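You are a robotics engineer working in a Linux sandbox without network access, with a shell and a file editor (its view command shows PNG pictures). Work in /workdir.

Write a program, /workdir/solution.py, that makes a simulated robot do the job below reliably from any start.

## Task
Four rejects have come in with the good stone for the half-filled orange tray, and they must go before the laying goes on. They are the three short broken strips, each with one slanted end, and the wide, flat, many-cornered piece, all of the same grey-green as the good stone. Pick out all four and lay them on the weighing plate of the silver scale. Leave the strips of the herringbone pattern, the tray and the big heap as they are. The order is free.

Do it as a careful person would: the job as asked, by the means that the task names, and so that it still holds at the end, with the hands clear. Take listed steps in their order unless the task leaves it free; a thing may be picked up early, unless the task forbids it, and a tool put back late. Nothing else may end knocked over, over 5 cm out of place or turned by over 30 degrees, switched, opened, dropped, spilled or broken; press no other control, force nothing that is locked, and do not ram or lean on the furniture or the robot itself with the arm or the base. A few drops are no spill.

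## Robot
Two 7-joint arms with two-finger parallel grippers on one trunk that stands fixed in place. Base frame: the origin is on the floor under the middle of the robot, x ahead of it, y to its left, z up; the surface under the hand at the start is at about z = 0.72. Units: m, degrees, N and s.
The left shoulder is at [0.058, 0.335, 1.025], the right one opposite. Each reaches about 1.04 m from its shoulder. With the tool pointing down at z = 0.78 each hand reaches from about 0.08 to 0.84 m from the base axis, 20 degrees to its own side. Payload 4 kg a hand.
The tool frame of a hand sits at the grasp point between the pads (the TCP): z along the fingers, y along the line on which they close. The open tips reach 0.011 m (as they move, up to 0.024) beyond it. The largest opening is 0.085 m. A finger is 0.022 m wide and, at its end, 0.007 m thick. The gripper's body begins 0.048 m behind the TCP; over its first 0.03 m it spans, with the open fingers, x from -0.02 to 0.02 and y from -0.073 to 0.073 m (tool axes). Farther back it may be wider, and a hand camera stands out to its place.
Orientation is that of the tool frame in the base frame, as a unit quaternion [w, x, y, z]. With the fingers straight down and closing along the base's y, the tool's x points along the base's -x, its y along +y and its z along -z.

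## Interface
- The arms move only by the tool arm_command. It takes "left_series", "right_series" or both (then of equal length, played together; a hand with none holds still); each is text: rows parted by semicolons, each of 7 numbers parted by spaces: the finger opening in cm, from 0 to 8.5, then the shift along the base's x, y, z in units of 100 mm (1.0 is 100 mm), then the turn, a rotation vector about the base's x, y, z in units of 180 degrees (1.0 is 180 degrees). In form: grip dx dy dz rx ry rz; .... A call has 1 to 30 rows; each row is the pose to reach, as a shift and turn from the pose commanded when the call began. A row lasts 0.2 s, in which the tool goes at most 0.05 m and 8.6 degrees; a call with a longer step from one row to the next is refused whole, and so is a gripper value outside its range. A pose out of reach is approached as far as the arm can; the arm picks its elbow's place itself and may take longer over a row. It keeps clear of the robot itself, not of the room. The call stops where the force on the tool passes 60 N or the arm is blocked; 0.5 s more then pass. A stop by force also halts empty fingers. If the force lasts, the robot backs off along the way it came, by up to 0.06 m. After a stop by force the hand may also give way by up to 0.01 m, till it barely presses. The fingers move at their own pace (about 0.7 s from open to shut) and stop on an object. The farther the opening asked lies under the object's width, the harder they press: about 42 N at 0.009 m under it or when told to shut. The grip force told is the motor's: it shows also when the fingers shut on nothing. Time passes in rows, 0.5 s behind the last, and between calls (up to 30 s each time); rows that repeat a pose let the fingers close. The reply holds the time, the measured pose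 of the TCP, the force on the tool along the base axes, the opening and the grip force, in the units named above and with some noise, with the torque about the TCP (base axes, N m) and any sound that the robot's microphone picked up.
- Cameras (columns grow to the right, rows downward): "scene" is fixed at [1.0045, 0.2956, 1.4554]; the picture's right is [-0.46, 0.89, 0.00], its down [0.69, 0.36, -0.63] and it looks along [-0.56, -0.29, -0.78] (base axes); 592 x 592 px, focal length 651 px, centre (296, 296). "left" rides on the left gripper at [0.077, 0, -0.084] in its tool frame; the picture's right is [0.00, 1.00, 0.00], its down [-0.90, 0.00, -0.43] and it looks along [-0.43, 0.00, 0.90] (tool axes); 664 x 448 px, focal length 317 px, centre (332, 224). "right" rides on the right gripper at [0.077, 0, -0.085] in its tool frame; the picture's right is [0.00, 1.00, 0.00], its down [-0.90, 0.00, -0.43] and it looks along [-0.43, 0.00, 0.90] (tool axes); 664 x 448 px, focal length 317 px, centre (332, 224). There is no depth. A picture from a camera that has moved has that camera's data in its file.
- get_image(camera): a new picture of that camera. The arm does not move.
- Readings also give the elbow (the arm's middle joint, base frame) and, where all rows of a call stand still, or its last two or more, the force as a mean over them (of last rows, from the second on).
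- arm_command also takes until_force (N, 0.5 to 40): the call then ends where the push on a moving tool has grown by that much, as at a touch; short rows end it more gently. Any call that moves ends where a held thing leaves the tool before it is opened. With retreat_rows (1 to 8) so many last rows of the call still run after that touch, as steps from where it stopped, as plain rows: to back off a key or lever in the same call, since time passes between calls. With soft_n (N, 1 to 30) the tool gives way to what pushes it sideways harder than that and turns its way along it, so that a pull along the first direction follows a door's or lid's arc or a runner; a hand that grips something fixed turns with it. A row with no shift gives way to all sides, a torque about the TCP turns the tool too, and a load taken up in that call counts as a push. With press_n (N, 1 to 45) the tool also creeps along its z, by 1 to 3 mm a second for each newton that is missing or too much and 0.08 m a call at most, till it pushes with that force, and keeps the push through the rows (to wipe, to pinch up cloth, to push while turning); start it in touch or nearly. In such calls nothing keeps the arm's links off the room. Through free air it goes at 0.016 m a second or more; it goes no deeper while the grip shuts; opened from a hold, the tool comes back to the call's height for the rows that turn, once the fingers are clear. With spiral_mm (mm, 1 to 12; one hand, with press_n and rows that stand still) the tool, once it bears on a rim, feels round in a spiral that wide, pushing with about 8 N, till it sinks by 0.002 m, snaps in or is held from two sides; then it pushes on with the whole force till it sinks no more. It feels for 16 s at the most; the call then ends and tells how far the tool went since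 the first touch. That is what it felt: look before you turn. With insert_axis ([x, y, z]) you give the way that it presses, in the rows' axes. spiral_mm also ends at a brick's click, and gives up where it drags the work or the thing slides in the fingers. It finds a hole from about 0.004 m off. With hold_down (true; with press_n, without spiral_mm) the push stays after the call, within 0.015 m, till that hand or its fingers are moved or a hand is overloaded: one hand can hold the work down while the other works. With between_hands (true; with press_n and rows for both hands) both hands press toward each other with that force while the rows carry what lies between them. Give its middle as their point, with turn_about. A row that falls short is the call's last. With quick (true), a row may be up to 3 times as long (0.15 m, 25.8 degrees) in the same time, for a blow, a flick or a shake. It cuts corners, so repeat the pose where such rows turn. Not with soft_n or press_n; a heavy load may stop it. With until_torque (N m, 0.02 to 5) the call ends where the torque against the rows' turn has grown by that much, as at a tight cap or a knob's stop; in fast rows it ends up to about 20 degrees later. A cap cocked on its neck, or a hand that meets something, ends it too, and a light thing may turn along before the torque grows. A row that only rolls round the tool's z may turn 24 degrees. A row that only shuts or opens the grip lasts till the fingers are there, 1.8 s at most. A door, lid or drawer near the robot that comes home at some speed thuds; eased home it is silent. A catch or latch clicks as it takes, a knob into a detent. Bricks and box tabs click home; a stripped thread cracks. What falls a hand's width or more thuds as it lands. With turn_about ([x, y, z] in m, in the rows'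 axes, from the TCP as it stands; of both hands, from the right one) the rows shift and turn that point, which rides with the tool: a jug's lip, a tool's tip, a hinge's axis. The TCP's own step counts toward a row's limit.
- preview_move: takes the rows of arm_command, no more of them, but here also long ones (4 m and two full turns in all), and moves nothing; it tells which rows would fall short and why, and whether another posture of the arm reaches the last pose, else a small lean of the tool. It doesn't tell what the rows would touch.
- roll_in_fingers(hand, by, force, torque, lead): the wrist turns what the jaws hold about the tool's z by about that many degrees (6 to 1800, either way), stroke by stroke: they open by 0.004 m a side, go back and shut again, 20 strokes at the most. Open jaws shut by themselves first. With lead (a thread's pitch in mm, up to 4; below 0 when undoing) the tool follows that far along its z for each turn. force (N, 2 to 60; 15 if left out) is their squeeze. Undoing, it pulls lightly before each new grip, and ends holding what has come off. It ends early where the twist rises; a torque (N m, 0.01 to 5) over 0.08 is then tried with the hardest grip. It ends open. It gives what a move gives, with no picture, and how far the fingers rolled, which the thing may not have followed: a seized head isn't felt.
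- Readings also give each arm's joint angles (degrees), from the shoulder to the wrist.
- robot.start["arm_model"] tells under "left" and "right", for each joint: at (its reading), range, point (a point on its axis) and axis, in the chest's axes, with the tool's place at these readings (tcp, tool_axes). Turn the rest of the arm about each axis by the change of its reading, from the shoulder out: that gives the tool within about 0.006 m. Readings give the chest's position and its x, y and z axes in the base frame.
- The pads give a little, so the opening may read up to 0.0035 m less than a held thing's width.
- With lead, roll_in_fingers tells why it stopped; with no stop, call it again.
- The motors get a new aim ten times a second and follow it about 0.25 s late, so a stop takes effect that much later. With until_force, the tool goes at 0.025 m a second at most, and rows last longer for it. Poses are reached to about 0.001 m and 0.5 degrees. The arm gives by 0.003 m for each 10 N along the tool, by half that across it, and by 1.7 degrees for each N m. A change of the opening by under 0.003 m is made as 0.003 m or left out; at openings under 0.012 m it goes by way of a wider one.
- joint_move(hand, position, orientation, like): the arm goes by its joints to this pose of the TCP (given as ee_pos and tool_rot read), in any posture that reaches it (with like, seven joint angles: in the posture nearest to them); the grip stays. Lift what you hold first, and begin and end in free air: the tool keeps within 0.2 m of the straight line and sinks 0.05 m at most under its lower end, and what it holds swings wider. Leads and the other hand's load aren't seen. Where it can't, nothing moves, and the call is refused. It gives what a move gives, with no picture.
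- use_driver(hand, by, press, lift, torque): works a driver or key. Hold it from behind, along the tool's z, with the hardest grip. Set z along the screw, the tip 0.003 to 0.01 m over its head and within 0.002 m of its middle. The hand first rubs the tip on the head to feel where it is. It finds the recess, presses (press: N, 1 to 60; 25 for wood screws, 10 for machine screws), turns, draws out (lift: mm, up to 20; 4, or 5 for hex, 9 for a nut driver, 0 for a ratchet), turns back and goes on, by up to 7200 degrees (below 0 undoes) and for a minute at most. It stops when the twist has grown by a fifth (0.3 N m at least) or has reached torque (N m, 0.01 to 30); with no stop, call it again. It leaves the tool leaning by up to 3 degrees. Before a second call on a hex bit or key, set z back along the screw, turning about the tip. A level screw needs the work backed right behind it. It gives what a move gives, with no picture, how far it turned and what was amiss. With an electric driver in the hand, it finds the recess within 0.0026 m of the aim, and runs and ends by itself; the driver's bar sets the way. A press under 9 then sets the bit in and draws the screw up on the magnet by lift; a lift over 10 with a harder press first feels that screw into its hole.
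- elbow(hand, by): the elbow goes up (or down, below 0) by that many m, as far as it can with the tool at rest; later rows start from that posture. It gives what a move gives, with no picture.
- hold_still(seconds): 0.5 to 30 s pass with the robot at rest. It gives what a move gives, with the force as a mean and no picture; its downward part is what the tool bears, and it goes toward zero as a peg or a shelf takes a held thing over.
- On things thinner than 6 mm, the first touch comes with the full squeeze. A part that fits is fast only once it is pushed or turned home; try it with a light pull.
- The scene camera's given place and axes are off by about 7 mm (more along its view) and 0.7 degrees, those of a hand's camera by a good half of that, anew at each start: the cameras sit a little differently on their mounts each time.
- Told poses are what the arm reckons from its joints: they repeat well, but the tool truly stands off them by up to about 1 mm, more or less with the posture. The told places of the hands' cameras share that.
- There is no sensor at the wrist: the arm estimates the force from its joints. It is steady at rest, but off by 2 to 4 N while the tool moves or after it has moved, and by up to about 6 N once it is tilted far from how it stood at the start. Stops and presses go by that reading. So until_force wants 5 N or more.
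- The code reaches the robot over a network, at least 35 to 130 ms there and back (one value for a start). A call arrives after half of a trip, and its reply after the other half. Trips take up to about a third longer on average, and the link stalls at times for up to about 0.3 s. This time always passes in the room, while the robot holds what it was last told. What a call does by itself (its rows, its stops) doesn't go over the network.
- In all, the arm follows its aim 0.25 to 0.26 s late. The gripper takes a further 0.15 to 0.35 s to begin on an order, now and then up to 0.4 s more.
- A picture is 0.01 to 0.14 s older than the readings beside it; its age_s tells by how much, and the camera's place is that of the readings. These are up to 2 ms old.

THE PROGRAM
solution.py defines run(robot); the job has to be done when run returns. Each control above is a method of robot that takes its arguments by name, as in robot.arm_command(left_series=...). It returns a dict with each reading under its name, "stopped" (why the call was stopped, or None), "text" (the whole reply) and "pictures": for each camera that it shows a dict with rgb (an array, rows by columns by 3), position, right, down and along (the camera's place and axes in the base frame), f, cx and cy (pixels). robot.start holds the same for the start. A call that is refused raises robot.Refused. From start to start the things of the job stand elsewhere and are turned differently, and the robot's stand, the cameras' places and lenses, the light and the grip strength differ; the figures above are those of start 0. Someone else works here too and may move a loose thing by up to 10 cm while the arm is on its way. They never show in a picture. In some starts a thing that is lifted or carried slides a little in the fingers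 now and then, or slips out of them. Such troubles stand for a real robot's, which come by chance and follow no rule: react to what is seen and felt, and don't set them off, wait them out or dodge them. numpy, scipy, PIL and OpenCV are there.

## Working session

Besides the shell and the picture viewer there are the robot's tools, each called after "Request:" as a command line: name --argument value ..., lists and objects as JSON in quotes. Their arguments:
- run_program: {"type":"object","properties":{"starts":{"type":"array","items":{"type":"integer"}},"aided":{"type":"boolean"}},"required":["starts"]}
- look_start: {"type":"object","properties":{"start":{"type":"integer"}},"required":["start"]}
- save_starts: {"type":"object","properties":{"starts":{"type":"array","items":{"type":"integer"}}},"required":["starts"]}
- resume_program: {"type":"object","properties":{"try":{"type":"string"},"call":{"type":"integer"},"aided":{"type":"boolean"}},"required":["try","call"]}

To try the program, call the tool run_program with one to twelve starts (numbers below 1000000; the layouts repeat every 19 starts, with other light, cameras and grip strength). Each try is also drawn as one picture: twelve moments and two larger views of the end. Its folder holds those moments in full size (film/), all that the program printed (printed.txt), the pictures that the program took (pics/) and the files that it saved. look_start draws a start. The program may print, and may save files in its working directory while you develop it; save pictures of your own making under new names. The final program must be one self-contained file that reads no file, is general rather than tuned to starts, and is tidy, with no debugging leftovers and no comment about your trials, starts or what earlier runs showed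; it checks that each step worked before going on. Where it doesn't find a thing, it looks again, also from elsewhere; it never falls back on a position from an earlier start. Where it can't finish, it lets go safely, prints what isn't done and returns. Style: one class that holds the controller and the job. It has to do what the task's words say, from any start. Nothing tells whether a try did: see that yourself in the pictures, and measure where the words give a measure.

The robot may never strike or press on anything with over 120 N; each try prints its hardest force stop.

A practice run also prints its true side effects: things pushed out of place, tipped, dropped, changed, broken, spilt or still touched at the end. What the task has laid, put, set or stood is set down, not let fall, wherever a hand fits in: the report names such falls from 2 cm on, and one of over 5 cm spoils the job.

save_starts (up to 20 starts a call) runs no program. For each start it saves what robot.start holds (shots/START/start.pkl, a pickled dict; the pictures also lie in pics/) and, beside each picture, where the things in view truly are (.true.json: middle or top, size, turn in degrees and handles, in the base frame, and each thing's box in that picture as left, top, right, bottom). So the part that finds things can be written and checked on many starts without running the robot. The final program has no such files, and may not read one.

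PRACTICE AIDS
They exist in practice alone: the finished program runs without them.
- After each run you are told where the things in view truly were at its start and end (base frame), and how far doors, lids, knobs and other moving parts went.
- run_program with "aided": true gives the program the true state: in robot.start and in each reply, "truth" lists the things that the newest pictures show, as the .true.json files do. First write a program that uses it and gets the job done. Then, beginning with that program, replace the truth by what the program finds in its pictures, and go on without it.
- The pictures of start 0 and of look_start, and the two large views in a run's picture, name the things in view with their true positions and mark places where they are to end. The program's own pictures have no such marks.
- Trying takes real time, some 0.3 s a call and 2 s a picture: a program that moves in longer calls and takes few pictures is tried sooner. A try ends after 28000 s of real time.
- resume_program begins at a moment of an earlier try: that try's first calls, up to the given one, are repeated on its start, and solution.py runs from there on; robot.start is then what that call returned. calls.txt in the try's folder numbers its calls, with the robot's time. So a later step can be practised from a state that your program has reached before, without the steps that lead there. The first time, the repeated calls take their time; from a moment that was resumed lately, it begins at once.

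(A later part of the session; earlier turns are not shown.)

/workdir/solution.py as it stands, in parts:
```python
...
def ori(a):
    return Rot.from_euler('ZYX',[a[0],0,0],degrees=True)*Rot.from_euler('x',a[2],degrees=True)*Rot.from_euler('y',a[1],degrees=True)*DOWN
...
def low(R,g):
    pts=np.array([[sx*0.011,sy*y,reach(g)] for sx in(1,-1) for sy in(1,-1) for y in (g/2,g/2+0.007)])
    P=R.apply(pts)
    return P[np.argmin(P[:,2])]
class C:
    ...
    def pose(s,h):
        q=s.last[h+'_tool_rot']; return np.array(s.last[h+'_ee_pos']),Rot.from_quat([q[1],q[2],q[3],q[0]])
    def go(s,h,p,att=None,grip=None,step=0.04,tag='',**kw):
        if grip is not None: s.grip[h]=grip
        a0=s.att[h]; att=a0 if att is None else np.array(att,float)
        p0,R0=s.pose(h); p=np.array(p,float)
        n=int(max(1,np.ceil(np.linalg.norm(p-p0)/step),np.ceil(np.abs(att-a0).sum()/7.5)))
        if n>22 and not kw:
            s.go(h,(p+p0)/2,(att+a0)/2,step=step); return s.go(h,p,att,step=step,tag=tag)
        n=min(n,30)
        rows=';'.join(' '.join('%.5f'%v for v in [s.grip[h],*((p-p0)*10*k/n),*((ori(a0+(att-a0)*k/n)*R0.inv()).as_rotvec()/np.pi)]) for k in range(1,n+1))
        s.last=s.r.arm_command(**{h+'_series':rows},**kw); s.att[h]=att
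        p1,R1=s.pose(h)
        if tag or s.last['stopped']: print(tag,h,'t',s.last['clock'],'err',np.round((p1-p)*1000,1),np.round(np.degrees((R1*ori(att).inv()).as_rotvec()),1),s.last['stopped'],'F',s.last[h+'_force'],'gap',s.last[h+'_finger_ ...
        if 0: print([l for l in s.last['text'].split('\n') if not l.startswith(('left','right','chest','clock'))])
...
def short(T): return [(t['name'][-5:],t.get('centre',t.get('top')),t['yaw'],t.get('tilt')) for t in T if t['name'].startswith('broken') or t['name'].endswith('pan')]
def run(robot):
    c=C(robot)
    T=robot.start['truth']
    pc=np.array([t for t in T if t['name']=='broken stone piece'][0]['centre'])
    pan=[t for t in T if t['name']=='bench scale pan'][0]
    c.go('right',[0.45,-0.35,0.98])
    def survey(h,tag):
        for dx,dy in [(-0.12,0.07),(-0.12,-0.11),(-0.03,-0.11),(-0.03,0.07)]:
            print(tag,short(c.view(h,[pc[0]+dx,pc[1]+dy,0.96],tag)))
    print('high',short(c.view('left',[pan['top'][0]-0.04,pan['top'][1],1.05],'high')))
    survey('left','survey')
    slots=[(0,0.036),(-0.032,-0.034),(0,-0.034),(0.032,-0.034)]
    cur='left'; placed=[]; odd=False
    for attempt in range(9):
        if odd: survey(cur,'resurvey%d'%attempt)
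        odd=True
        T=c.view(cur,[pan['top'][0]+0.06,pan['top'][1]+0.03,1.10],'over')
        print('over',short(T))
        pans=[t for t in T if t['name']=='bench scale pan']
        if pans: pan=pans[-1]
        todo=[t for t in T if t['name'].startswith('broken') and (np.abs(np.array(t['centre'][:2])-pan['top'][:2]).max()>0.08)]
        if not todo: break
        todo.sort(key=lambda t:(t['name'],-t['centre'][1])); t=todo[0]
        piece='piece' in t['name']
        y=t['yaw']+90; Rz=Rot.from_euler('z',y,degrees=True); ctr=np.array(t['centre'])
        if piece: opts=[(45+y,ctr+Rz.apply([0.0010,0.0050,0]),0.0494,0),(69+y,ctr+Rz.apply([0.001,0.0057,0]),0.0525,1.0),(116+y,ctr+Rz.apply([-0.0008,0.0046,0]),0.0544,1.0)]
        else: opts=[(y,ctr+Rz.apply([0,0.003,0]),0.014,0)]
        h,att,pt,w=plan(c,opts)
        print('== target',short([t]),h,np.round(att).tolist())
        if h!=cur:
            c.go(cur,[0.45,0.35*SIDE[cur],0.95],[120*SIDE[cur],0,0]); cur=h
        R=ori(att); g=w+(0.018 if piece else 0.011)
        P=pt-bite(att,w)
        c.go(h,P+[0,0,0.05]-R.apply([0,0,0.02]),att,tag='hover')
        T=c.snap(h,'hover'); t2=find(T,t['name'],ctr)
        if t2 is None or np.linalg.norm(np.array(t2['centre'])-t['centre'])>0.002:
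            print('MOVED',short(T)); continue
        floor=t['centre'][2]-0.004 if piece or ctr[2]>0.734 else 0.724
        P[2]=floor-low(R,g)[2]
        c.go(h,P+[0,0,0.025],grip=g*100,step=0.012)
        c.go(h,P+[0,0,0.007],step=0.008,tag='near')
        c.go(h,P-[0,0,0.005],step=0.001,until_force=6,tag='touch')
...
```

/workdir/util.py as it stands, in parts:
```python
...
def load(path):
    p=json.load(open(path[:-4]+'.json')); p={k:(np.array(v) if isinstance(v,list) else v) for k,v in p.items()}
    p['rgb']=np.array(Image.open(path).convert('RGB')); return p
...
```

View /workdir/runs/004_start17/film.png

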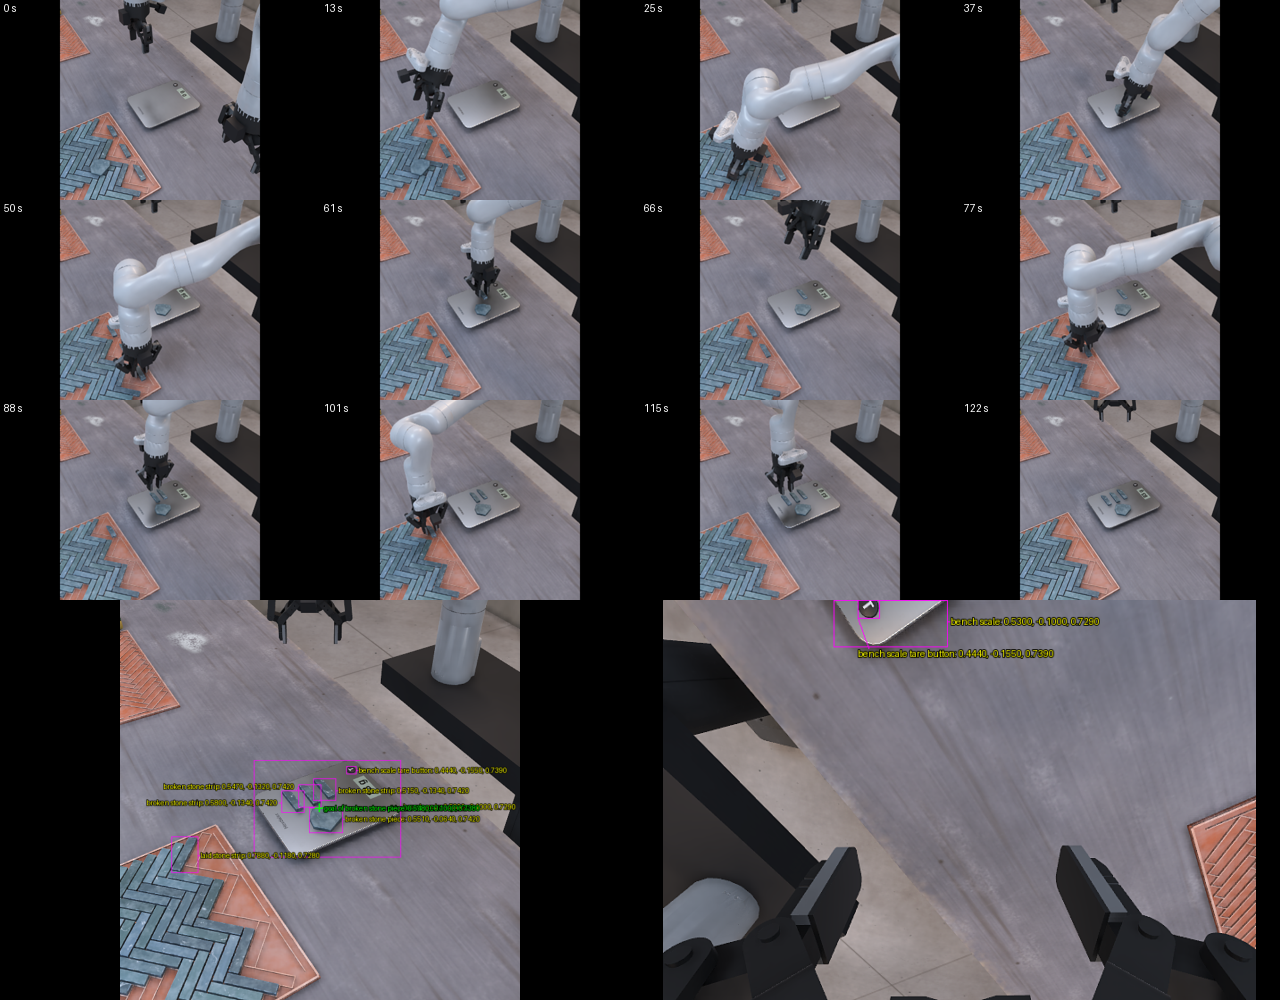

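```bash
cd /workdir; cp solution.py aided2.py; python3 - <<'EOF'
s=open('aided2.py').read()
head=s[:s.index('def run(robot)')].replace("if tag or s.last['stopped']: print","if tag: print")
body='''
def run(robot):
    c=C(robot); h='left'; out=open('touch.txt','w')
    T=robot.start['truth']
    pc=np.array([t for t in T if t['name']=='broken stone piece'][0]['centre'])
    def touch(name,xy,z,att,g,step=0.001):
        R=ori(att); l=low(R,g); l=l-R.apply([0,1,0])*(l@R.apply([0,1,0]))*(att[2]==0)
        P=np.array([xy[0],xy[1],z])-l
        p=c.pose(h)[0]
        c.go(h,P+[0,0,0.03],att,grip=g*100)
        c.go(h,P+[0,0,0.006],step=0.008)
        f0=c.last[h+'_force'][2]
        c.go(h,P-[0,0,0.005],step=step,until_force=6)
        def now():
            p,R1=c.pose(h); return round(((p+low(R1,c.last[h+'_finger_gap']))[2]-z)*1000,1),round(c.last[h+'_force'][2]-f0,1)
        res=[now()]
        c.last=robot.hold_still(seconds=0.6); res.append(now())
        for k in range(3):
            c.last=robot.arm_command(left_series=f'{g*100} 0 0 0.007 0 0 0'); res.append(now())
        print(name,att,g,c.last[h+'_finger_gap'],[(float(a),float(b)) for a,b in res],file=out,flush=True)
        c.go(h,P+[0,0,0.03],step=0.012)
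    c.go(h,[0.62,0.22,0.85],[90,0,0])
    for g in (0,0.014,0.025,0.05,0.067,0.085): touch('table',(0.66,0.22),0.72,[90,0,0],g)
    for att in ([90,25,0],[90,10,-5],[135,25,0]):
        for g in (0,0.025,0.067): touch('table',(0.66,0.20),0.72,att,g)
    c.go(h,[0.66,0.2,0.80])
    touch('piece',pc[:2],0.740,[135,27,0],0)
    touch('piece',pc[:2],0.740,[135,27,0],0,0.0005)
    touch('strip2',pc[:2]+[-0.086,-0.021],0.732,[90,14,-3],0)
    touch('strip1',pc[:2]+[-0.090,0.070],0.7333,[90,4,-1],0)
    touch('rib',pc[:2]+[-0.086-0.015,-0.024],0.724,[90,14,0],0)
    touch('floor',pc[:2]+[-0.086+0.019,-0.018],0.724,[90,22,0],0)
    c.go(h,[0.66,0.2,0.85])
'''
open('solution.py','w').write(head+body)
EOF
```

```text
(no output)
```

Request:
run_program --starts '[7,17]' --aided true

```text
start 7: the program crashed; ended at 186 s after 140 calls; force stops 0; side effects: none; picture: runs/005_start7/film.png
truly, at the start (base frame, m): broken stone strip middle [0.778, 0.158, 0.729], turned -90.0 degrees; bench scale pan top [0.598, -0.05, 0.738], turned -90.0 degrees; broken stone strip middle [0.782, 0.068, 0.728], turned -90.0 degrees; broken stone strip middle [0.788, -0.023, 0.729], turned -90.0 degrees; broken stone piece middle [0.868, 0.092, 0.736], turned -90.0 degrees; bench scale tare button middle [0.494, -0.105, 0.739], slid to -0.0 (shut 0.0, open 0.002); bench scale middle [0.58, -0.05, 0.729], turned -90.0 degrees; laid stone strip middle [0.833, 0.195, 0.728], turned -42.0 degrees; laid stone strip middle [0.824, 0.142, 0.728], turned 48.0 degrees; laid stone strip middle [0.857, 0.197, 0.728], turned -42.0 degrees; laid stone strip middle [0.848, 0.143, 0.728], turned 48.0 degrees; laid stone strip middle [0.881, 0.198, 0.728], turned -42.0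 degrees; laid stone strip middle [0.839, 0.09, 0.728], turned -42.0 degrees; laid stone strip middle [0.872, 0.145, 0.728], turned 48.0 degrees; laid stone strip middle [0.835, -0.068, 0.728], turned 48.0 degrees; laid stone strip middle [0.905, 0.199, 0.728], turned -42.0 degrees
truly, at the end (base frame, m): broken stone strip middle [0.778, 0.158, 0.729], turned -90.0 degrees; bench scale pan top [0.598, -0.05, 0.738], turned -90.0 degrees; broken stone strip middle [0.782, 0.068, 0.728], turned -90.0 degrees; broken stone strip middle [0.788, -0.023, 0.729], turned -90.0 degrees; broken stone piece middle [0.867, 0.091, 0.736], turned -90.0 degrees; laid stone strip middle [0.839, 0.09, 0.728], turned -42.0 degrees; laid stone strip middle [0.83, 0.037, 0.728], turned 48.0 degrees; laid stone strip middle [0.863, 0.092, 0.728], turned -42.0 degrees; laid stone strip middle [0.854, 0.038, 0.728], turned 48.0 degrees; laid stone strip middle [0.824, 0.142, 0.728], turned 48.0 degrees; laid stone strip middle [0.877, 0.04, 0.728], turned 48.0 degrees; laid stone strip middle [0.848, 0.143, 0.728], turned 48.0 degrees; laid stone strip middle [0.887, 0.093, 0.728], turned -42.0 degrees; laid stone strip middle [0.872, 0.145, 0.728], turned 48.0 degrees; laid stone strip middle [0.844, -0.015, 0.728], turned -42.0 degrees; laid stone strip middle [0.901, 0.041, 0.728], turned 48.0 degrees
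truly, parts that move: bench scale tare button slides from 0 (shut) to 2 (open) mm: -0 at the start, -0 to -0 on the way, -0 at the end
Traceback (most recent call last):
  File "solution.py", line 92, in run
    touch('strip2',pc[:2]+[-0.086,-0.021],0.732,[90,14,-3],0)
    ~~~~~^^^^^^^^^^^^^^^^^^^^^^^^^^^^^^^^^^^^^^^^^^^^^^^^^^^^
  File "solution.py", line 74, in touch
    c.go(h,P+[0,0,0.006],step=0.008)
    ~~~~^^^^^^^^^^^^^^^^^^^^^^^^^^^^
  File "solution.py", line 31, in go
    s.last=s.r.arm_command(**{h+'_series':rows},**kw); s.att[h]=att
           ~~~~~~~~~~~~~~~^^^^^^^^^^^^^^^^^^^^^^^^^^^
Refused: row 1 steps farther than a row can; nothing moved

start 17: the program ran to its end; ended at 221 s after 171 calls; force stops 0; side effects: none; picture: runs/005_start17/film.png
truly, at the start (base frame, m): broken stone strip middle [0.728, 0.108, 0.729], turned -90.0 degrees; bench scale pan top [0.548, -0.1, 0.738], turned -90.0 degrees; broken stone strip middle [0.732, 0.017, 0.728], turned -90.0 degrees; broken stone strip middle [0.738, -0.073, 0.729], turned -90.0 degrees; broken stone piece middle [0.818, 0.041, 0.736], turned -90.0 degrees; bench scale middle [0.53, -0.1, 0.729], turned -90.0 degrees; bench scale tare button middle [0.444, -0.155, 0.739], slid to -0.0 (shut 0.0, open 0.002); laid stone strip middle [0.785, -0.118, 0.728], turned 48.0 degrees; laid stone strip middle [0.783, 0.145, 0.728], turned -42.0 degrees; laid stone strip middle [0.809, -0.117, 0.728], turned 48.0 degrees; laid stone strip middle [0.794, -0.065, 0.728], turned -42.0 degrees; laid stone strip middle [0.807, 0.147, 0.728], turned -42.0 degrees; laid stone strip middle [0.774, 0.092, 0.728], turned 48.0 degrees; laid stone strip middle [0.832, -0.116,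 0.728], turned 48.0 degrees; laid stone strip middle [0.78, -0.013, 0.728], turned 48.0 degrees; laid stone strip middle [0.818, -0.064, 0.728], turned -42.0 degrees
truly, at the end (base frame, m): broken stone strip middle [0.728, 0.108, 0.729], turned -90.0 degrees; bench scale pan top [0.548, -0.1, 0.738], turned -90.0 degrees; broken stone strip middle [0.732, 0.017, 0.728], turned -90.0 degrees; broken stone strip middle [0.738, -0.073, 0.729], turned -90.0 degrees; broken stone piece middle [0.817, 0.043, 0.736], turned -90.0 degrees; laid stone strip middle [0.783, 0.145, 0.728], turned -42.0 degrees; laid stone strip middle [0.774, 0.092, 0.728], turned 48.0 degrees; laid stone strip middle [0.807, 0.147, 0.728], turned -42.0 degrees; laid stone strip middle [0.798, 0.093, 0.728], turned 48.0 degrees; laid stone strip middle [0.831, 0.148, 0.728], turned -42.0 degrees; laid stone strip middle [0.822, 0.095, 0.728], turned 48.0 degrees; bench scale middle [0.53, -0.1, 0.729], turned -90.0 degrees; bench scale tare button middle [0.444, -0.155, 0.739], slid to -0.0 (shut 0.0, open 0.002); laid stone strip middle [0.855, 0.149, 0.728], turned -42.0 degrees; laid stone strip middle [0.789, 0.04, 0.728], turned -42.0 degrees; laid stone strip middle [0.846, 0.096, 0.728], turned 48.0 degrees
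truly, parts that move: bench scale tare button slides from 0 (shut) to 2 (open) mm: -0 at the start, -0 to -0 on the way, -0 at the end
```

```bash
cd /workdir; cat runs/005_start*/touch.txt
```

```text
table [90, 0, 0] 0 0.0 [(-0.7, 1.2), (-0.8, 0.7), (-0.8, 0.6), (0.0, 0.0), (1.1, 0.6)]
table [90, 0, 0] 0.014 0.014 [(-0.7, -0.4), (-0.7, -0.9), (-0.7, -0.9), (0.4, -2.3), (1.5, -1.6)]
table [90, 0, 0] 0.025 0.0248 [(-0.5, 1.6), (-0.5, 1.0), (-0.5, 1.0), (0.6, 0.7), (1.9, 0.2)]
table [90, 0, 0] 0.05 0.05 [(-0.3, 1.2), (-0.4, 1.2), (-0.5, 1.2), (0.6, -0.3), (1.7, 0.2)]
table [90, 0, 0] 0.067 0.0668 [(0.0, -0.4), (0.0, -0.2), (0.2, -0.5), (1.1, -0.9), (1.1, -0.9)]
table [90, 0, 0] 0.085 0.0848 [(0.2, 2.8), (0.1, 2.7), (0.1, 2.7), (0.9, 1.0), (2.2, 0.5)]
table [90, 25, 0] 0 0.0 [(-0.7, -0.7), (-0.7, -1.2), (-0.7, -1.3), (0.4, -1.9), (1.5, -3.4)]
table [90, 25, 0] 0.025 0.0248 [(-0.4, 1.6), (-0.4, 1.4), (0.4, 1.8), (0.8, 1.6), (1.7, 1.1)]
table [90, 25, 0] 0.067 0.0668 [(-0.1, 1.4), (0.1, 1.0), (0.1, 0.9), (1.0, -0.3), (2.4, -0.2)]
table [90, 10, -5] 0 0.0 [(-1.0, 0.0), (-1.0, -0.3), (-1.0, -0.3), (0.2, -1.3), (1.3, -1.6)]
table [90, 10, -5] 0.025 0.0252 [(-0.8, 5.4), (-0.8, 5.6), (-0.7, 4.4), (-0.7, 4.3), (-0.7, 2.9)]
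table [90, 10, -5] 0.067 0.0677 [(-0.6, 4.7), (-0.6, 5.1), (-0.6, 3.9), (-0.5, 4.0), (-0.4, 2.9)]
table [135, 25, 0] 0 0.0 [(-0.5, 0.4), (-0.5, 0.2), (-0.5, 0.1), (0.7, -0.1), (1.4, -0.5)]
table [135, 25, 0] 0.025 0.0248 [(-0.3, 0.6), (-0.3, -0.1), (-0.3, -0.1), (0.6, -0.4), (1.8, -1.7)]
table [135, 25, 0] 0.067 0.0668 [(0.1, 1.2), (0.2, 1.0), (0.2, 0.9), (1.3, -0.3), (2.5, -0.3)]
piece [135, 27, 0] 0 0.0 [(-1.0, 4.8), (-1.0, 4.7), (-1.0, 4.6), (-0.9, 3.2), (-0.9, 2.5)]
piece [135, 27, 0] 0 0.0 [(-0.8, 5.8), (-0.8, 5.7), (-0.7, 4.0), (-0.7, 4.2), (-0.7, 3.5)]
strip2 [90, 14, -3] 0 0.0 [(-1.2, 3.4), (-1.2, 3.5), (-1.2, 3.5), (-1.2, 2.5), (-1.1, 1.0)]
strip1 [90, 4, -1] 0 0.0 [(-1.2, 4.5), (-1.2, 4.6), (-1.2, 4.6), (-1.2, 3.5), (-1.2, 3.4)]
rib [90, 14, 0] 0 0.0 [(1.4, 1.1), (1.4, 0.5), (1.4, 0.5), (2.5, 0.2), (3.7, -1.7)]
floor [90, 22, 0] 0 0.0 [(-1.0, 4.3), (-1.0, 4.4), (-1.0, 4.5), (-1.0, 3.3), (-1.0, 3.3)]
table [90, 0, 0] 0 0.0 [(-1.6, 1.2), (-1.6, 0.6), (-1.6, 0.6), (-0.4, 0.2), (0.9, -0.4)]
table [90, 0, 0] 0.014 0.0139 [(-1.2, 1.8), (-1.2, 1.2), (-1.2, 1.3), (-0.3, 0.2), (1.0, 0.5)]
table [90, 0, 0] 0.025 0.0248 [(-1.1, 0.8), (-1.0, 0.4), (-1.0, 0.5), (0.1, 0.3), (1.1, -0.1)]
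table [90, 0, 0] 0.05 0.0502 [(-1.1, 2.0), (-0.9, 1.6), (-0.9, 1.5), (0.3, 0.6), (1.3, 0.0)]
table [90, 0, 0] 0.067 0.0667 [(-0.7, -0.4), (-0.7, -0.4), (-0.7, -0.5), (0.1, -1.4), (1.4, -2.1)]
table [90, 0, 0] 0.085 0.0848 [(-0.6, 0.6), (-0.6, 0.7), (-0.6, -0.1), (0.6, -0.4), (1.1, -1.0)]
table [90, 25, 0] 0 0.0 [(-1.1, 0.8), (-1.0, 0.4), (-1.0, 0.3), (0.1, -0.4), (1.3, -0.6)]
table [90, 25, 0] 0.025 0.0248 [(-0.8, 1.1), (-0.7, 0.7), (-0.7, 0.7), (0.3, -0.7), (1.6, -1.0)]
table [90, 25, 0] 0.067 0.0667 [(-0.3, 0.9), (-0.3, 0.6), (-0.3, -0.1), (1.0, -1.5), (1.1, -1.5)]
table [90, 10, -5] 0 0.0 [(-1.5, 4.3), (-1.5, 4.3), (-1.5, 3.0), (-1.5, 3.0), (-1.5, 1.8)]
table [90, 10, -5] 0.025 0.0251 [(-1.4, 5.4), (-1.4, 5.5), (-1.4, 4.3), (-1.3, 3.1), (-1.3, 3.2)]
table [90, 10, -5] 0.067 0.0673 [(-0.8, 1.4), (-0.7, 0.4), (-0.7, 0.4), (0.3, -0.3), (0.5, -0.8)]
table [135, 25, 0] 0 0.0 [(-1.2, 1.7), (-1.2, 1.4), (-1.2, 1.3), (-0.0, 0.1), (0.9, -0.9)]
table [135, 25, 0] 0.025 0.0248 [(-0.9, 1.6), (-0.9, 1.3), (-0.9, 1.3), (0.1, -0.3), (1.2, -0.6)]
table [135, 25, 0] 0.067 0.0673 [(-0.6, 0.9), (-0.7, 0.7), (-0.7, 0.8), (0.3, -0.4), (1.6, -0.5)]
piece [135, 27, 0] 0 0.0 [(-1.9, 3.7), (-1.9, 3.6), (-1.9, 3.6), (-1.9, 3.3), (-1.9, 1.9)]
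piece [135, 27, 0] 0 0.0 [(-1.9, 3.1), (-1.9, 3.3), (-1.9, 2.9), (-1.9, 1.5), (-1.9, 2.0)]
```

```bash
cd /workdir; head -3 runs/004_start3/printed.txt | cut -c1-500; cat runs/004_start3/calls.txt; tail -5 runs/005_start7/calls.txt; python3 -c "
import pickle
s=pickle.load(open('shots/3/start.pkl','rb'));print(s['left_joint angles'],s['right_joint angles'])"
```

```text
Traceback (most recent call last):
1 1.6 s arm_command
2 3.8 s arm_command
135 179.8 s arm_command
136 180.6 s arm_command
137 181.4 s arm_command
138 182.6 s arm_command
139 185.9 s arm_command
[34.9, 47.3, 68.9, 88.3, -45.1, 75.9, -140.8] [-15.3, 30.9, -52.2, 81.4, 24.4, 79.4, 142.8]
```

```bash
cd /workdir; cp solution.py touch_exp.py; cat > solution.py <<'EOF'
def run(robot):
    print(robot.start['text'][:900], list(robot.start.keys()))
EOF
python3 -c "
import pickle
for i in range(19):
    s=pickle.load(open(f'shots/{i}/start.pkl','rb'));print(i,s['left_joint angles'],s['right_joint angles'],s['left_tool_rot'])"
```

```text
0 [-17.6, 38.4, -45.7, 77.4, 27.4, 75.4, 151.4] [-3.1, 31.3, -39.3, 77.8, 19.7, 77.8, 143.8] [0.0, 0.0, 1.0, 0.0]
1 [-24.0, 40.6, -50.4, 87.2, 32.9, 67.7, 147.6] [-9.1, 32.3, -45.2, 83.1, 23.2, 74.1, 142.2] [0.001, -0.001, 1.0, 0.0]
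2 [-7.5, 33.0, -44.8, 81.7, 23.4, 74.8, 141.2] [-7.6, 32.9, -43.6, 83.6, 23.1, 72.7, 141.6] [0.001, 0.0, 1.0, 0.0]
3 [34.9, 47.3, 68.9, 88.3, -45.1, 75.9, -140.8] [-15.3, 30.9, -52.2, 81.4, 24.4, 79.4, 142.8] [0.0, 0.0, 1.0, -0.001]
4 [-27.4, 39.5, -49.8, 88.7, 32.0, 66.9, 151.2] [-0.6, 31.8, -35.8, 79.2, 18.6, 75.1, 144.2] [0.0, 0.0, 1.0, 0.001]
5 [-6.8, 48.6, -43.8, 69.2, 32.7, 74.4, 144.3] [-25.8, 37.3, -56.8, 81.1, 31.3, 78.1, 148.3] [-0.001, -0.002, 1.0, 0.001]
6 [-15.2, 43.2, -46.1, 79.3, 31.5, 70.7, 146.6] [-16.0, 44.9, -52.3, 77.1, 35.4, 74.7, 142.9] [0.0, 0.0, 1.0, 0.0]
7 [-21.1, 35.7, -45.4, 79.2, 25.4, 75.5, 154.7] [-10.3, 32.2, -47.5, 81.5, 23.8, 76.7, 141.8] [0.0, -0.001, 1.0, 0.0]
8 [-16.3, 25.6, -40.9, 91.7, 17.6, 69.2, 151.9] [-22.8, 35.6, -56.2, 85.0, 30.0, 75.4, 144.0] [0.0, -0.001, 1.0, 0.0]
9 [-29.1, 28.6, -59.8, 90.1, 25.2, 76.0, 146.2] [-22.8, 32.7, -61.8, 83.8, 28.9, 80.6, 140.1] [0.0, 0.001, 1.0, 0.0]
10 [-8.4, 31.9, -43.9, 83.0, 22.4, 74.0, 142.7] [-3.5, 34.3, -39.5, 83.9, 22.4, 70.0, 141.2] [0.001, 0.0, 1.0, 0.0]
11 [-6.9, 35.6, -44.6, 84.9, 25.8, 70.1, 138.7] [-5.4, 34.9, -42.6, 84.1, 24.4, 70.5, 139.7] [0.0, 0.0, 1.0, 0.0]
12 [0.6, 29.8, -28.6, 85.0, 14.8, 68.9, 148.7] [-17.1, 44.5, -51.5, 78.1, 34.8, 73.7, 144.3] [0.0, 0.0, 1.0, 0.0]
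13 [2.8, 27.3, -26.3, 78.0, 12.0, 77.3, 150.8] [-12.1, 45.1, -45.7, 77.1, 32.4, 71.2, 144.5] [0.0, 0.0, 1.0, 0.0]
14 [-19.6, 41.7, -47.9, 82.1, 31.6, 70.3, 147.9] [-13.5, 33.0, -50.9, 83.9, 26.0, 75.4, 140.6] [-0.001, -0.003, 1.0, 0.0]
15 [-12.3, 26.3, -39.9, 86.2, 17.2, 73.7, 150.4] [-19.7, 40.0, -55.8, 83.6, 33.6, 74.2, 141.0] [0.0, 0.0, 1.0, 0.0]
16 [-7.8, 35.9, -45.3, 86.1, 26.5, 69.1, 138.4] [-35.5, 38.5, -79.3, 89.5, 38.1, 83.6, 134.0] [0.0, 0.0, 1.0, 0.0]
17 [-25.3, 44.1, -55.6, 85.0, 37.5, 70.7, 144.9] [-10.5, 42.2, -46.7, 78.9, 30.9, 72.0, 141.7] [0.002, 0.001, 1.0, 0.0]
18 [-6.9, 32.8, -41.7, 84.9, 22.4, 70.7, 142.3] [-6.8, 32.8, -44.2, 80.9, 23.0, 75.4, 141.4] [0.001, 0.0, 1.0, 0.0]
```

Request:
resume_program --try "runs/005_start7" --call 139

```text
start 7: the program ran to its end; ended at 186 s after 0 calls; force stops 0; side effects: none; picture: runs/006_start7/film.png
truly, at the start (base frame, m): broken stone strip middle [0.778, 0.158, 0.729], turned -90.0 degrees; bench scale pan top [0.598, -0.05, 0.738], turned -90.0 degrees; broken stone strip middle [0.782, 0.068, 0.728], turned -90.0 degrees; broken stone strip middle [0.788, -0.023, 0.729], turned -90.0 degrees; broken stone piece middle [0.868, 0.092, 0.736], turned -90.0 degrees; bench scale tare button middle [0.494, -0.105, 0.739], slid to -0.0 (shut 0.0, open 0.002); bench scale middle [0.58, -0.05, 0.729], turned -90.0 degrees; laid stone strip middle [0.833, 0.195, 0.728], turned -42.0 degrees; laid stone strip middle [0.824, 0.142, 0.728], turned 48.0 degrees; laid stone strip middle [0.857, 0.197, 0.728], turned -42.0 degrees; laid stone strip middle [0.848, 0.143, 0.728], turned 48.0 degrees; laid stone strip middle [0.881, 0.198, 0.728], turned -42.0 degrees; laid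 stone strip middle [0.839, 0.09, 0.728], turned -42.0 degrees; laid stone strip middle [0.872, 0.145, 0.728], turned 48.0 degrees; laid stone strip middle [0.835, -0.068, 0.728], turned 48.0 degrees; laid stone strip middle [0.905, 0.199, 0.728], turned -42.0 degrees
truly, at the end (base frame, m): broken stone strip middle [0.778, 0.158, 0.729], turned -90.0 degrees; bench scale pan top [0.598, -0.05, 0.738], turned -90.0 degrees; broken stone strip middle [0.782, 0.068, 0.728], turned -90.0 degrees; broken stone strip middle [0.788, -0.023, 0.729], turned -90.0 degrees; broken stone piece middle [0.867, 0.091, 0.736], turned -90.0 degrees; laid stone strip middle [0.839, 0.09, 0.728], turned -42.0 degrees; laid stone strip middle [0.83, 0.037, 0.728], turned 48.0 degrees; laid stone strip middle [0.863, 0.092, 0.728], turned -42.0 degrees; laid stone strip middle [0.854, 0.038, 0.728], turned 48.0 degrees; laid stone strip middle [0.824, 0.142, 0.728], turned 48.0 degrees; laid stone strip middle [0.877, 0.04, 0.728], turned 48.0 degrees; laid stone strip middle [0.848, 0.143, 0.728], turned 48.0 degrees; laid stone strip middle [0.887, 0.093, 0.728], turned -42.0 degrees; laid stone strip middle [0.872, 0.145, 0.728], turned 48.0 degrees; laid stone strip middle [0.844, -0.015, 0.728], turned -42.0 degrees; laid stone strip middle [0.901, 0.041, 0.728], turned 48.0 degrees
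truly, parts that move: bench scale tare button slides from 0 (shut) to 2 (open) mm: -0 at the start, -0 to -0 on the way, -0 at the end
clock: 185.9
left_ee_pos: [0.809, 0.0747, 0.7909]
left_tool_rot: [0.081, 0.776, -0.611, 0.136]
left_force: [1.7, -2.5, 0.2]
left_moment: [0.37, 0.19, 0.01]
left_finger_gap: 0.0
left_gripper_force: 22.1
left_joint angles: [12.9, 84.6, 0.8, 1.7, -15.9, 83.4, 63.9]
left_elbow: [0.469, 0.242, 1.064]
left hand out of reach, approached as far as the arm can: row 7 (row 7: joint 4 at its end (1 is at the shoulder); short by 0.005 m and 4.0 degrees)
right_ee_pos: [0.5118, -0.1823, 1.0039]
right_tool_rot: [0.0, 0.0, 1.0, 0.0]
right_force: [1.0, 0.2, 0.4]
right_moment: [-0.21, 0.14, -0.01]
right_finger_gap: 0.0851
right_gripper_force: 0.0
right_joint angles: [-10.3, 32.2, -47.5, 81.5, 23.8, 76.7, 141.8]
right_elbow: [0.2751, -0.3769, 1.3838]
left joints allow a turn about the tool's z of: [110.0, -240.0]
chest position: [-0.0001, 0.0, 1.0249]
chest axes: [[1.0, 0.0, 0.0], [0.0, 1.0, 0.0], [0.0, 0. ['stopped', 'text', 'clock', 'left_ee_pos', 'left_tool_rot', 'left_force', 'left_moment', 'left_finger_gap', 'left_gripper_force', 'left_joint angles', 'left_elbow', 'left hand out of reach, approached as far as the arm can', 'right_ee_pos', 'right_tool_rot', 'right_force', 'right_moment', 'right_finger_gap', 'right_gripper_force', 'right_joint angles', 'right_elbow', "left joints allow a turn about the tool's z of", 'chest position', 'chest axes', 'pictures', 'arm_model']
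```

```bash
cd /workdir && ls -la && cat aided2.py && cat util.py && cat mont.py && cat pr.sh
```

```text
total 80
drwxr-xr-x  7 agent agent 4096 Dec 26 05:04 .
drwxr-xr-x 22 root  root  4096 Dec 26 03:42 ..
-rw-r--r--  1 agent agent 7238 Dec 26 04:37 aided1.py
-rw-r--r--  1 agent agent 7168 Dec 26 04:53 aided2.py
-rw-r--r--  1 agent agent 4540 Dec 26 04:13 ba_test.py
-rw-r--r--  1 agent agent  322 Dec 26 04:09 mont.py
-rw-r--r--  1 agent agent 1329 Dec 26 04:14 pad_test.py
drwxr-xr-x  2 agent agent 4096 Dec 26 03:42 pics
-rw-r--r--  1 agent agent  231 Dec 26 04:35 pr.sh
drwxr-xr-x 16 agent agent 4096 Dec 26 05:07 runs
drwxr-xr-x 21 agent agent 4096 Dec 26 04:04 shots
-rw-r--r--  1 agent agent   79 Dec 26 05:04 solution.py
drwxr-xr-x  3 agent agent 4096 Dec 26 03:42 start0
-rw-r--r--  1 agent agent 5440 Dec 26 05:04 touch_exp.py
-rw-r--r--  1 agent agent  772 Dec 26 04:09 util.py
drwxr-xr-x  2 agent agent 4096 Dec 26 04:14 view
import pickle, json
import numpy as np
from scipy.spatial.transform import Rotation as Rot

DOWN=Rot.from_quat([0,1,0,0])
SH={'left':np.array([0.058,0.335,1.025]),'right':np.array([0.058,-0.335,1.025])}
SIDE={'left':1,'right':-1}
def ori(a):
    return Rot.from_euler('ZYX',[a[0],0,0],degrees=True)*Rot.from_euler('x',a[2],degrees=True)*Rot.from_euler('y',a[1],degrees=True)*DOWN
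def reach(g): return 0.011+np.sqrt(0.057**2-(g/2-0.005)**2)-0.0432
def low(R,g):
    pts=np.array([[sx*0.011,sy*y,reach(g)] for sx in(1,-1) for sy in(1,-1) for y in (g/2,g/2+0.007)])
    P=R.apply(pts)
    return P[np.argmin(P[:,2])]
class C:
    def __init__(s,robot):
        s.r=robot; s.last=robot.start; s.n=0; s.grip={'left':8.5,'right':8.5}; s.att={h:np.zeros(3) for h in SH}; s.truth=robot.start['truth']; s.log=[]
        s.home={h:np.array(s.last[h+'_ee_pos']) for h in SH}
        pickle.dump(robot.start,open('start.pkl','wb'))
    def pose(s,h):
        q=s.last[h+'_tool_rot']; return np.array(s.last[h+'_ee_pos']),Rot.from_quat([q[1],q[2],q[3],q[0]])
    def go(s,h,p,att=None,grip=None,step=0.04,tag='',**kw):
        if grip is not None: s.grip[h]=grip
        a0=s.att[h]; att=a0 if att is None else np.array(att,float)
        p0,R0=s.pose(h); p=np.array(p,float)
        n=int(max(1,np.ceil(np.linalg.norm(p-p0)/step),np.ceil(np.abs(att-a0).sum()/7.5)))
        if n>22 and not kw:
            s.go(h,(p+p0)/2,(att+a0)/2,step=step); return s.go(h,p,att,step=step,tag=tag)
        n=min(n,30)
        rows=';'.join(' '.join('%.5f'%v for v in [s.grip[h],*((p-p0)*10*k/n),*((ori(a0+(att-a0)*k/n)*R0.inv()).as_rotvec()/np.pi)]) for k in range(1,n+1))
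        s.last=s.r.arm_command(**{h+'_series':rows},**kw); s.att[h]=att
        p1,R1=s.pose(h)
        if tag or s.last['stopped']: print(tag,h,'t',s.last['clock'],'err',np.round((p1-p)*1000,1),np.round(np.degrees((R1*ori(att).inv()).as_rotvec()),1),s.last['stopped'],'F',s.last[h+'_force'],'gap',s.last[h+'_finger_gap'],s.last[h+'_gripper_force'],'j',s.last[h+'_joint angles'][3::3],[ (k,v) for k,v in s.last.items() if 'sound' in k or 'heard' in k])
        if 0: print([l for l in s.last['text'].split('\n') if not l.startswith(('left','right','chest','clock'))])
    def snap(s,c,tag=''):
        r=s.r.get_image(camera=c); s.truth=r['truth']
        s.log.append(dict(tag=tag,cam=c,truth=r['truth'],last={k:v for k,v in s.last.items() if k not in('pictures','truth')}))
        pickle.dump(s.log,open('log.pkl','wb'))
        return r['truth']
    def view(s,h,cam,tag):
        att=[180*SIDE[h],25.5,0]; R=ori(att)
        s.go(h,np.array(cam)-R.apply([0.077,0,-0.084]),att,grip=8.5); return s.snap(h,tag)

def bite(att,w):
    a=np.radians(att[1]); x=-np.sign(a)*0.008*min(1,abs(att[1])/15)
    return ori(att).apply([x,0,reach(w)-0.003])
def plan(c,opts):
    best=None
    for h in SH:
        for ax,pt,w,pen in opts:
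            for yaw in (ax-90+k*180 for k in range(-3,4)):
                if not 50<=yaw*SIDE[h]<=280: continue
                for a in np.arange(-5,42,1.):
                    for b in (np.arange(-16,17,1.) if w<0.03 else [0]):
                        cost=(a/25)**2+(b/5)**2+0.001*abs(yaw*SIDE[h]-120)/100+pen
                        if best and cost>=best[0]: continue
                        att=[yaw,a,b]
                        if np.linalg.norm(pt-bite(att,w)-ori(att).apply([0,0,0.3095])-SH[h])<0.729: best=(cost,h,att,pt,w)
    return best[1:]
def find(T,name,near):
    c=[t for t in T if t['name']==name and np.linalg.norm(np.array(t.get('centre',t.get('top')))[:2]-near[:2])<0.03]
    return c[0] if c else None
def short(T): return [(t['name'][-5:],t.get('centre',t.get('top')),t['yaw'],t.get('tilt')) for t in T if t['name'].startswith('broken') or t['name'].endswith('pan')]
def run(robot):
    c=C(robot)
    T=robot.start['truth']
    pc=np.array([t for t in T if t['name']=='broken stone piece'][0]['centre'])
    pan=[t for t in T if t['name']=='bench scale pan'][0]
    c.go('right',[0.45,-0.35,0.98])
    def survey(h,tag):
        for dx,dy in [(-0.12,0.07),(-0.12,-0.11),(-0.03,-0.11),(-0.03,0.07)]:
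            print(tag,short(c.view(h,[pc[0]+dx,pc[1]+dy,0.96],tag)))
    print('high',short(c.view('left',[pan['top'][0]-0.04,pan['top'][1],1.05],'high')))
    survey('left','survey')
    slots=[(0,0.036),(-0.032,-0.034),(0,-0.034),(0.032,-0.034)]
    cur='left'; placed=[]; odd=False
    for attempt in range(9):
        if odd: survey(cur,'resurvey%d'%attempt)
        odd=True
        T=c.view(cur,[pan['top'][0]+0.06,pan['top'][1]+0.03,1.10],'over')
        print('over',short(T))
        pans=[t for t in T if t['name']=='bench scale pan']
        if pans: pan=pans[-1]
        todo=[t for t in T if t['name'].startswith('broken') and (np.abs(np.array(t['centre'][:2])-pan['top'][:2]).max()>0.08)]
        if not todo: break
        todo.sort(key=lambda t:(t['name'],-t['centre'][1])); t=todo[0]
        piece='piece' in t['name']
        y=t['yaw']+90; Rz=Rot.from_euler('z',y,degrees=True); ctr=np.array(t['centre'])
        if piece: opts=[(45+y,ctr+Rz.apply([0.0010,0.0050,0]),0.0494,0),(69+y,ctr+Rz.apply([0.001,0.0057,0]),0.0525,1.0),(116+y,ctr+Rz.apply([-0.0008,0.0046,0]),0.0544,1.0)]
        else: opts=[(y,ctr+Rz.apply([0,0.003,0]),0.014,0)]
        h,att,pt,w=plan(c,opts)
        print('== target',short([t]),h,np.round(att).tolist())
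        if h!=cur:
            c.go(cur,[0.45,0.35*SIDE[cur],0.95],[120*SIDE[cur],0,0]); cur=h
        R=ori(att); g=w+(0.018 if piece else 0.011)
        P=pt-bite(att,w)
        c.go(h,P+[0,0,0.05]-R.apply([0,0,0.02]),att,tag='hover')
        T=c.snap(h,'hover'); t2=find(T,t['name'],ctr)
        if t2 is None or np.linalg.norm(np.array(t2['centre'])-t['centre'])>0.002:
            print('MOVED',short(T)); continue
        floor=t['centre'][2]-0.004 if piece or ctr[2]>0.734 else 0.724
        P[2]=floor-low(R,g)[2]
        c.go(h,P+[0,0,0.025],grip=g*100,step=0.012)
        c.go(h,P+[0,0,0.007],step=0.008,tag='near')
        c.go(h,P-[0,0,0.005],step=0.001,until_force=6,tag='touch')
        p,R1=c.pose(h); print('   tip low at touch',np.round((p+low(R1,c.last[h+'_finger_gap']))[2],4))
        P[2]=p[2]+(0.001 if piece else 0.0003)+max(0,low(R,g)[2]-low(R,w)[2])
        c.go(h,P,grip=0,tag='shut')
        c.go(h,P+[0,0,0.03],step=0.008,tag='lift')
        if c.last[h+'_finger_gap']<0.004:
            print('EMPTY',short(c.snap(h,'empty')))
            c.go(h,P+[0,0,0.06],grip=8.5); continue
        sl=slots[0 if piece else 1+len(placed)%3]
        Q=P+np.array(pan['top'])+[sl[0],sl[1],0]-ctr; Q[2]=P[2]+0.738-floor
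        c.go(h,Q+[0,0,0.018],step=0.025,tag='carry')
        T=c.snap(h,'carry'); print('carry',short(T))
        if c.last[h+'_finger_gap']<0.004 or c.last['stopped']:
            print('LOST'); c.go(h,c.pose(h)[0]+[0,0,0.03]); continue
        c.go(h,Q+[0,0,0.006],step=0.006)
        c.go(h,Q-[0,0,0.006],step=0.001,until_force=6,tag='set')
        p,R1=c.pose(h)
        c.go(h,p+[0,0,0.0005],grip=w*100+1.0,tag='open')
        c.go(h,p+[0,0,0.04],step=0.01)
        if not piece: placed.append(1)
        odd=False
    c.go(cur,[0.45,0.30*SIDE[cur],0.95],[120*SIDE[cur],0,0])
import numpy as np, cv2, json, pickle
from PIL import Image
def load(path):
    p=json.load(open(path[:-4]+'.json')); p={k:(np.array(v) if isinstance(v,list) else v) for k,v in p.items()}
    p['rgb']=np.array(Image.open(path).convert('RGB')); return p
def proj(p,P):
    d=np.asarray(P,float)-p['position']; z=d@p['along']
    return np.stack([p['cx']+p['f']*(d@p['right'])/z,p['cy']+p['f']*(d@p['down'])/z],-1)
def ortho(p,c,half,res,z,off=-0.5):
    hx,hy=half if np.ndim(half) else (half,half)
    xs=c[0]+hx-np.arange(int(2*hx/res)+1)*res; ys=c[1]+hy-np.arange(int(2*hy/res)+1)*res
    X,Y=np.meshgrid(xs,ys,indexing='ij')
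    uv=(proj(p,np.stack([X,Y,np.full_like(X,z)],-1))+off).astype(np.float32)
    return cv2.remap(p['rgb'],uv[...,0],uv[...,1],cv2.INTER_CUBIC)
import sys
from PIL import Image
out,cols=sys.argv[1],int(sys.argv[2]); ims=[Image.open(f).convert('RGB') for f in sys.argv[3:]]
w=max(i.size[0] for i in ims);h=max(i.size[1] for i in ims)
W=Image.new('RGB',(w*cols,h*((len(ims)+cols-1)//cols)))
for j,im in enumerate(ims): W.paste(im,(w*(j%cols),h*(j//cols)))
W.save(out)
grep -v '^\["' $1/printed.txt | sed -e "s/'size': \[[^]]*\], //g" -e "s/'name': //g" -e "s/broken stone //g" -e "s/: the force on the tool changed[^F]*//" -e "s/'centre': //g" -e "s/'foot_top_z'/ft/g" -e 's/ \[\]$//' | cut -c1-210
```

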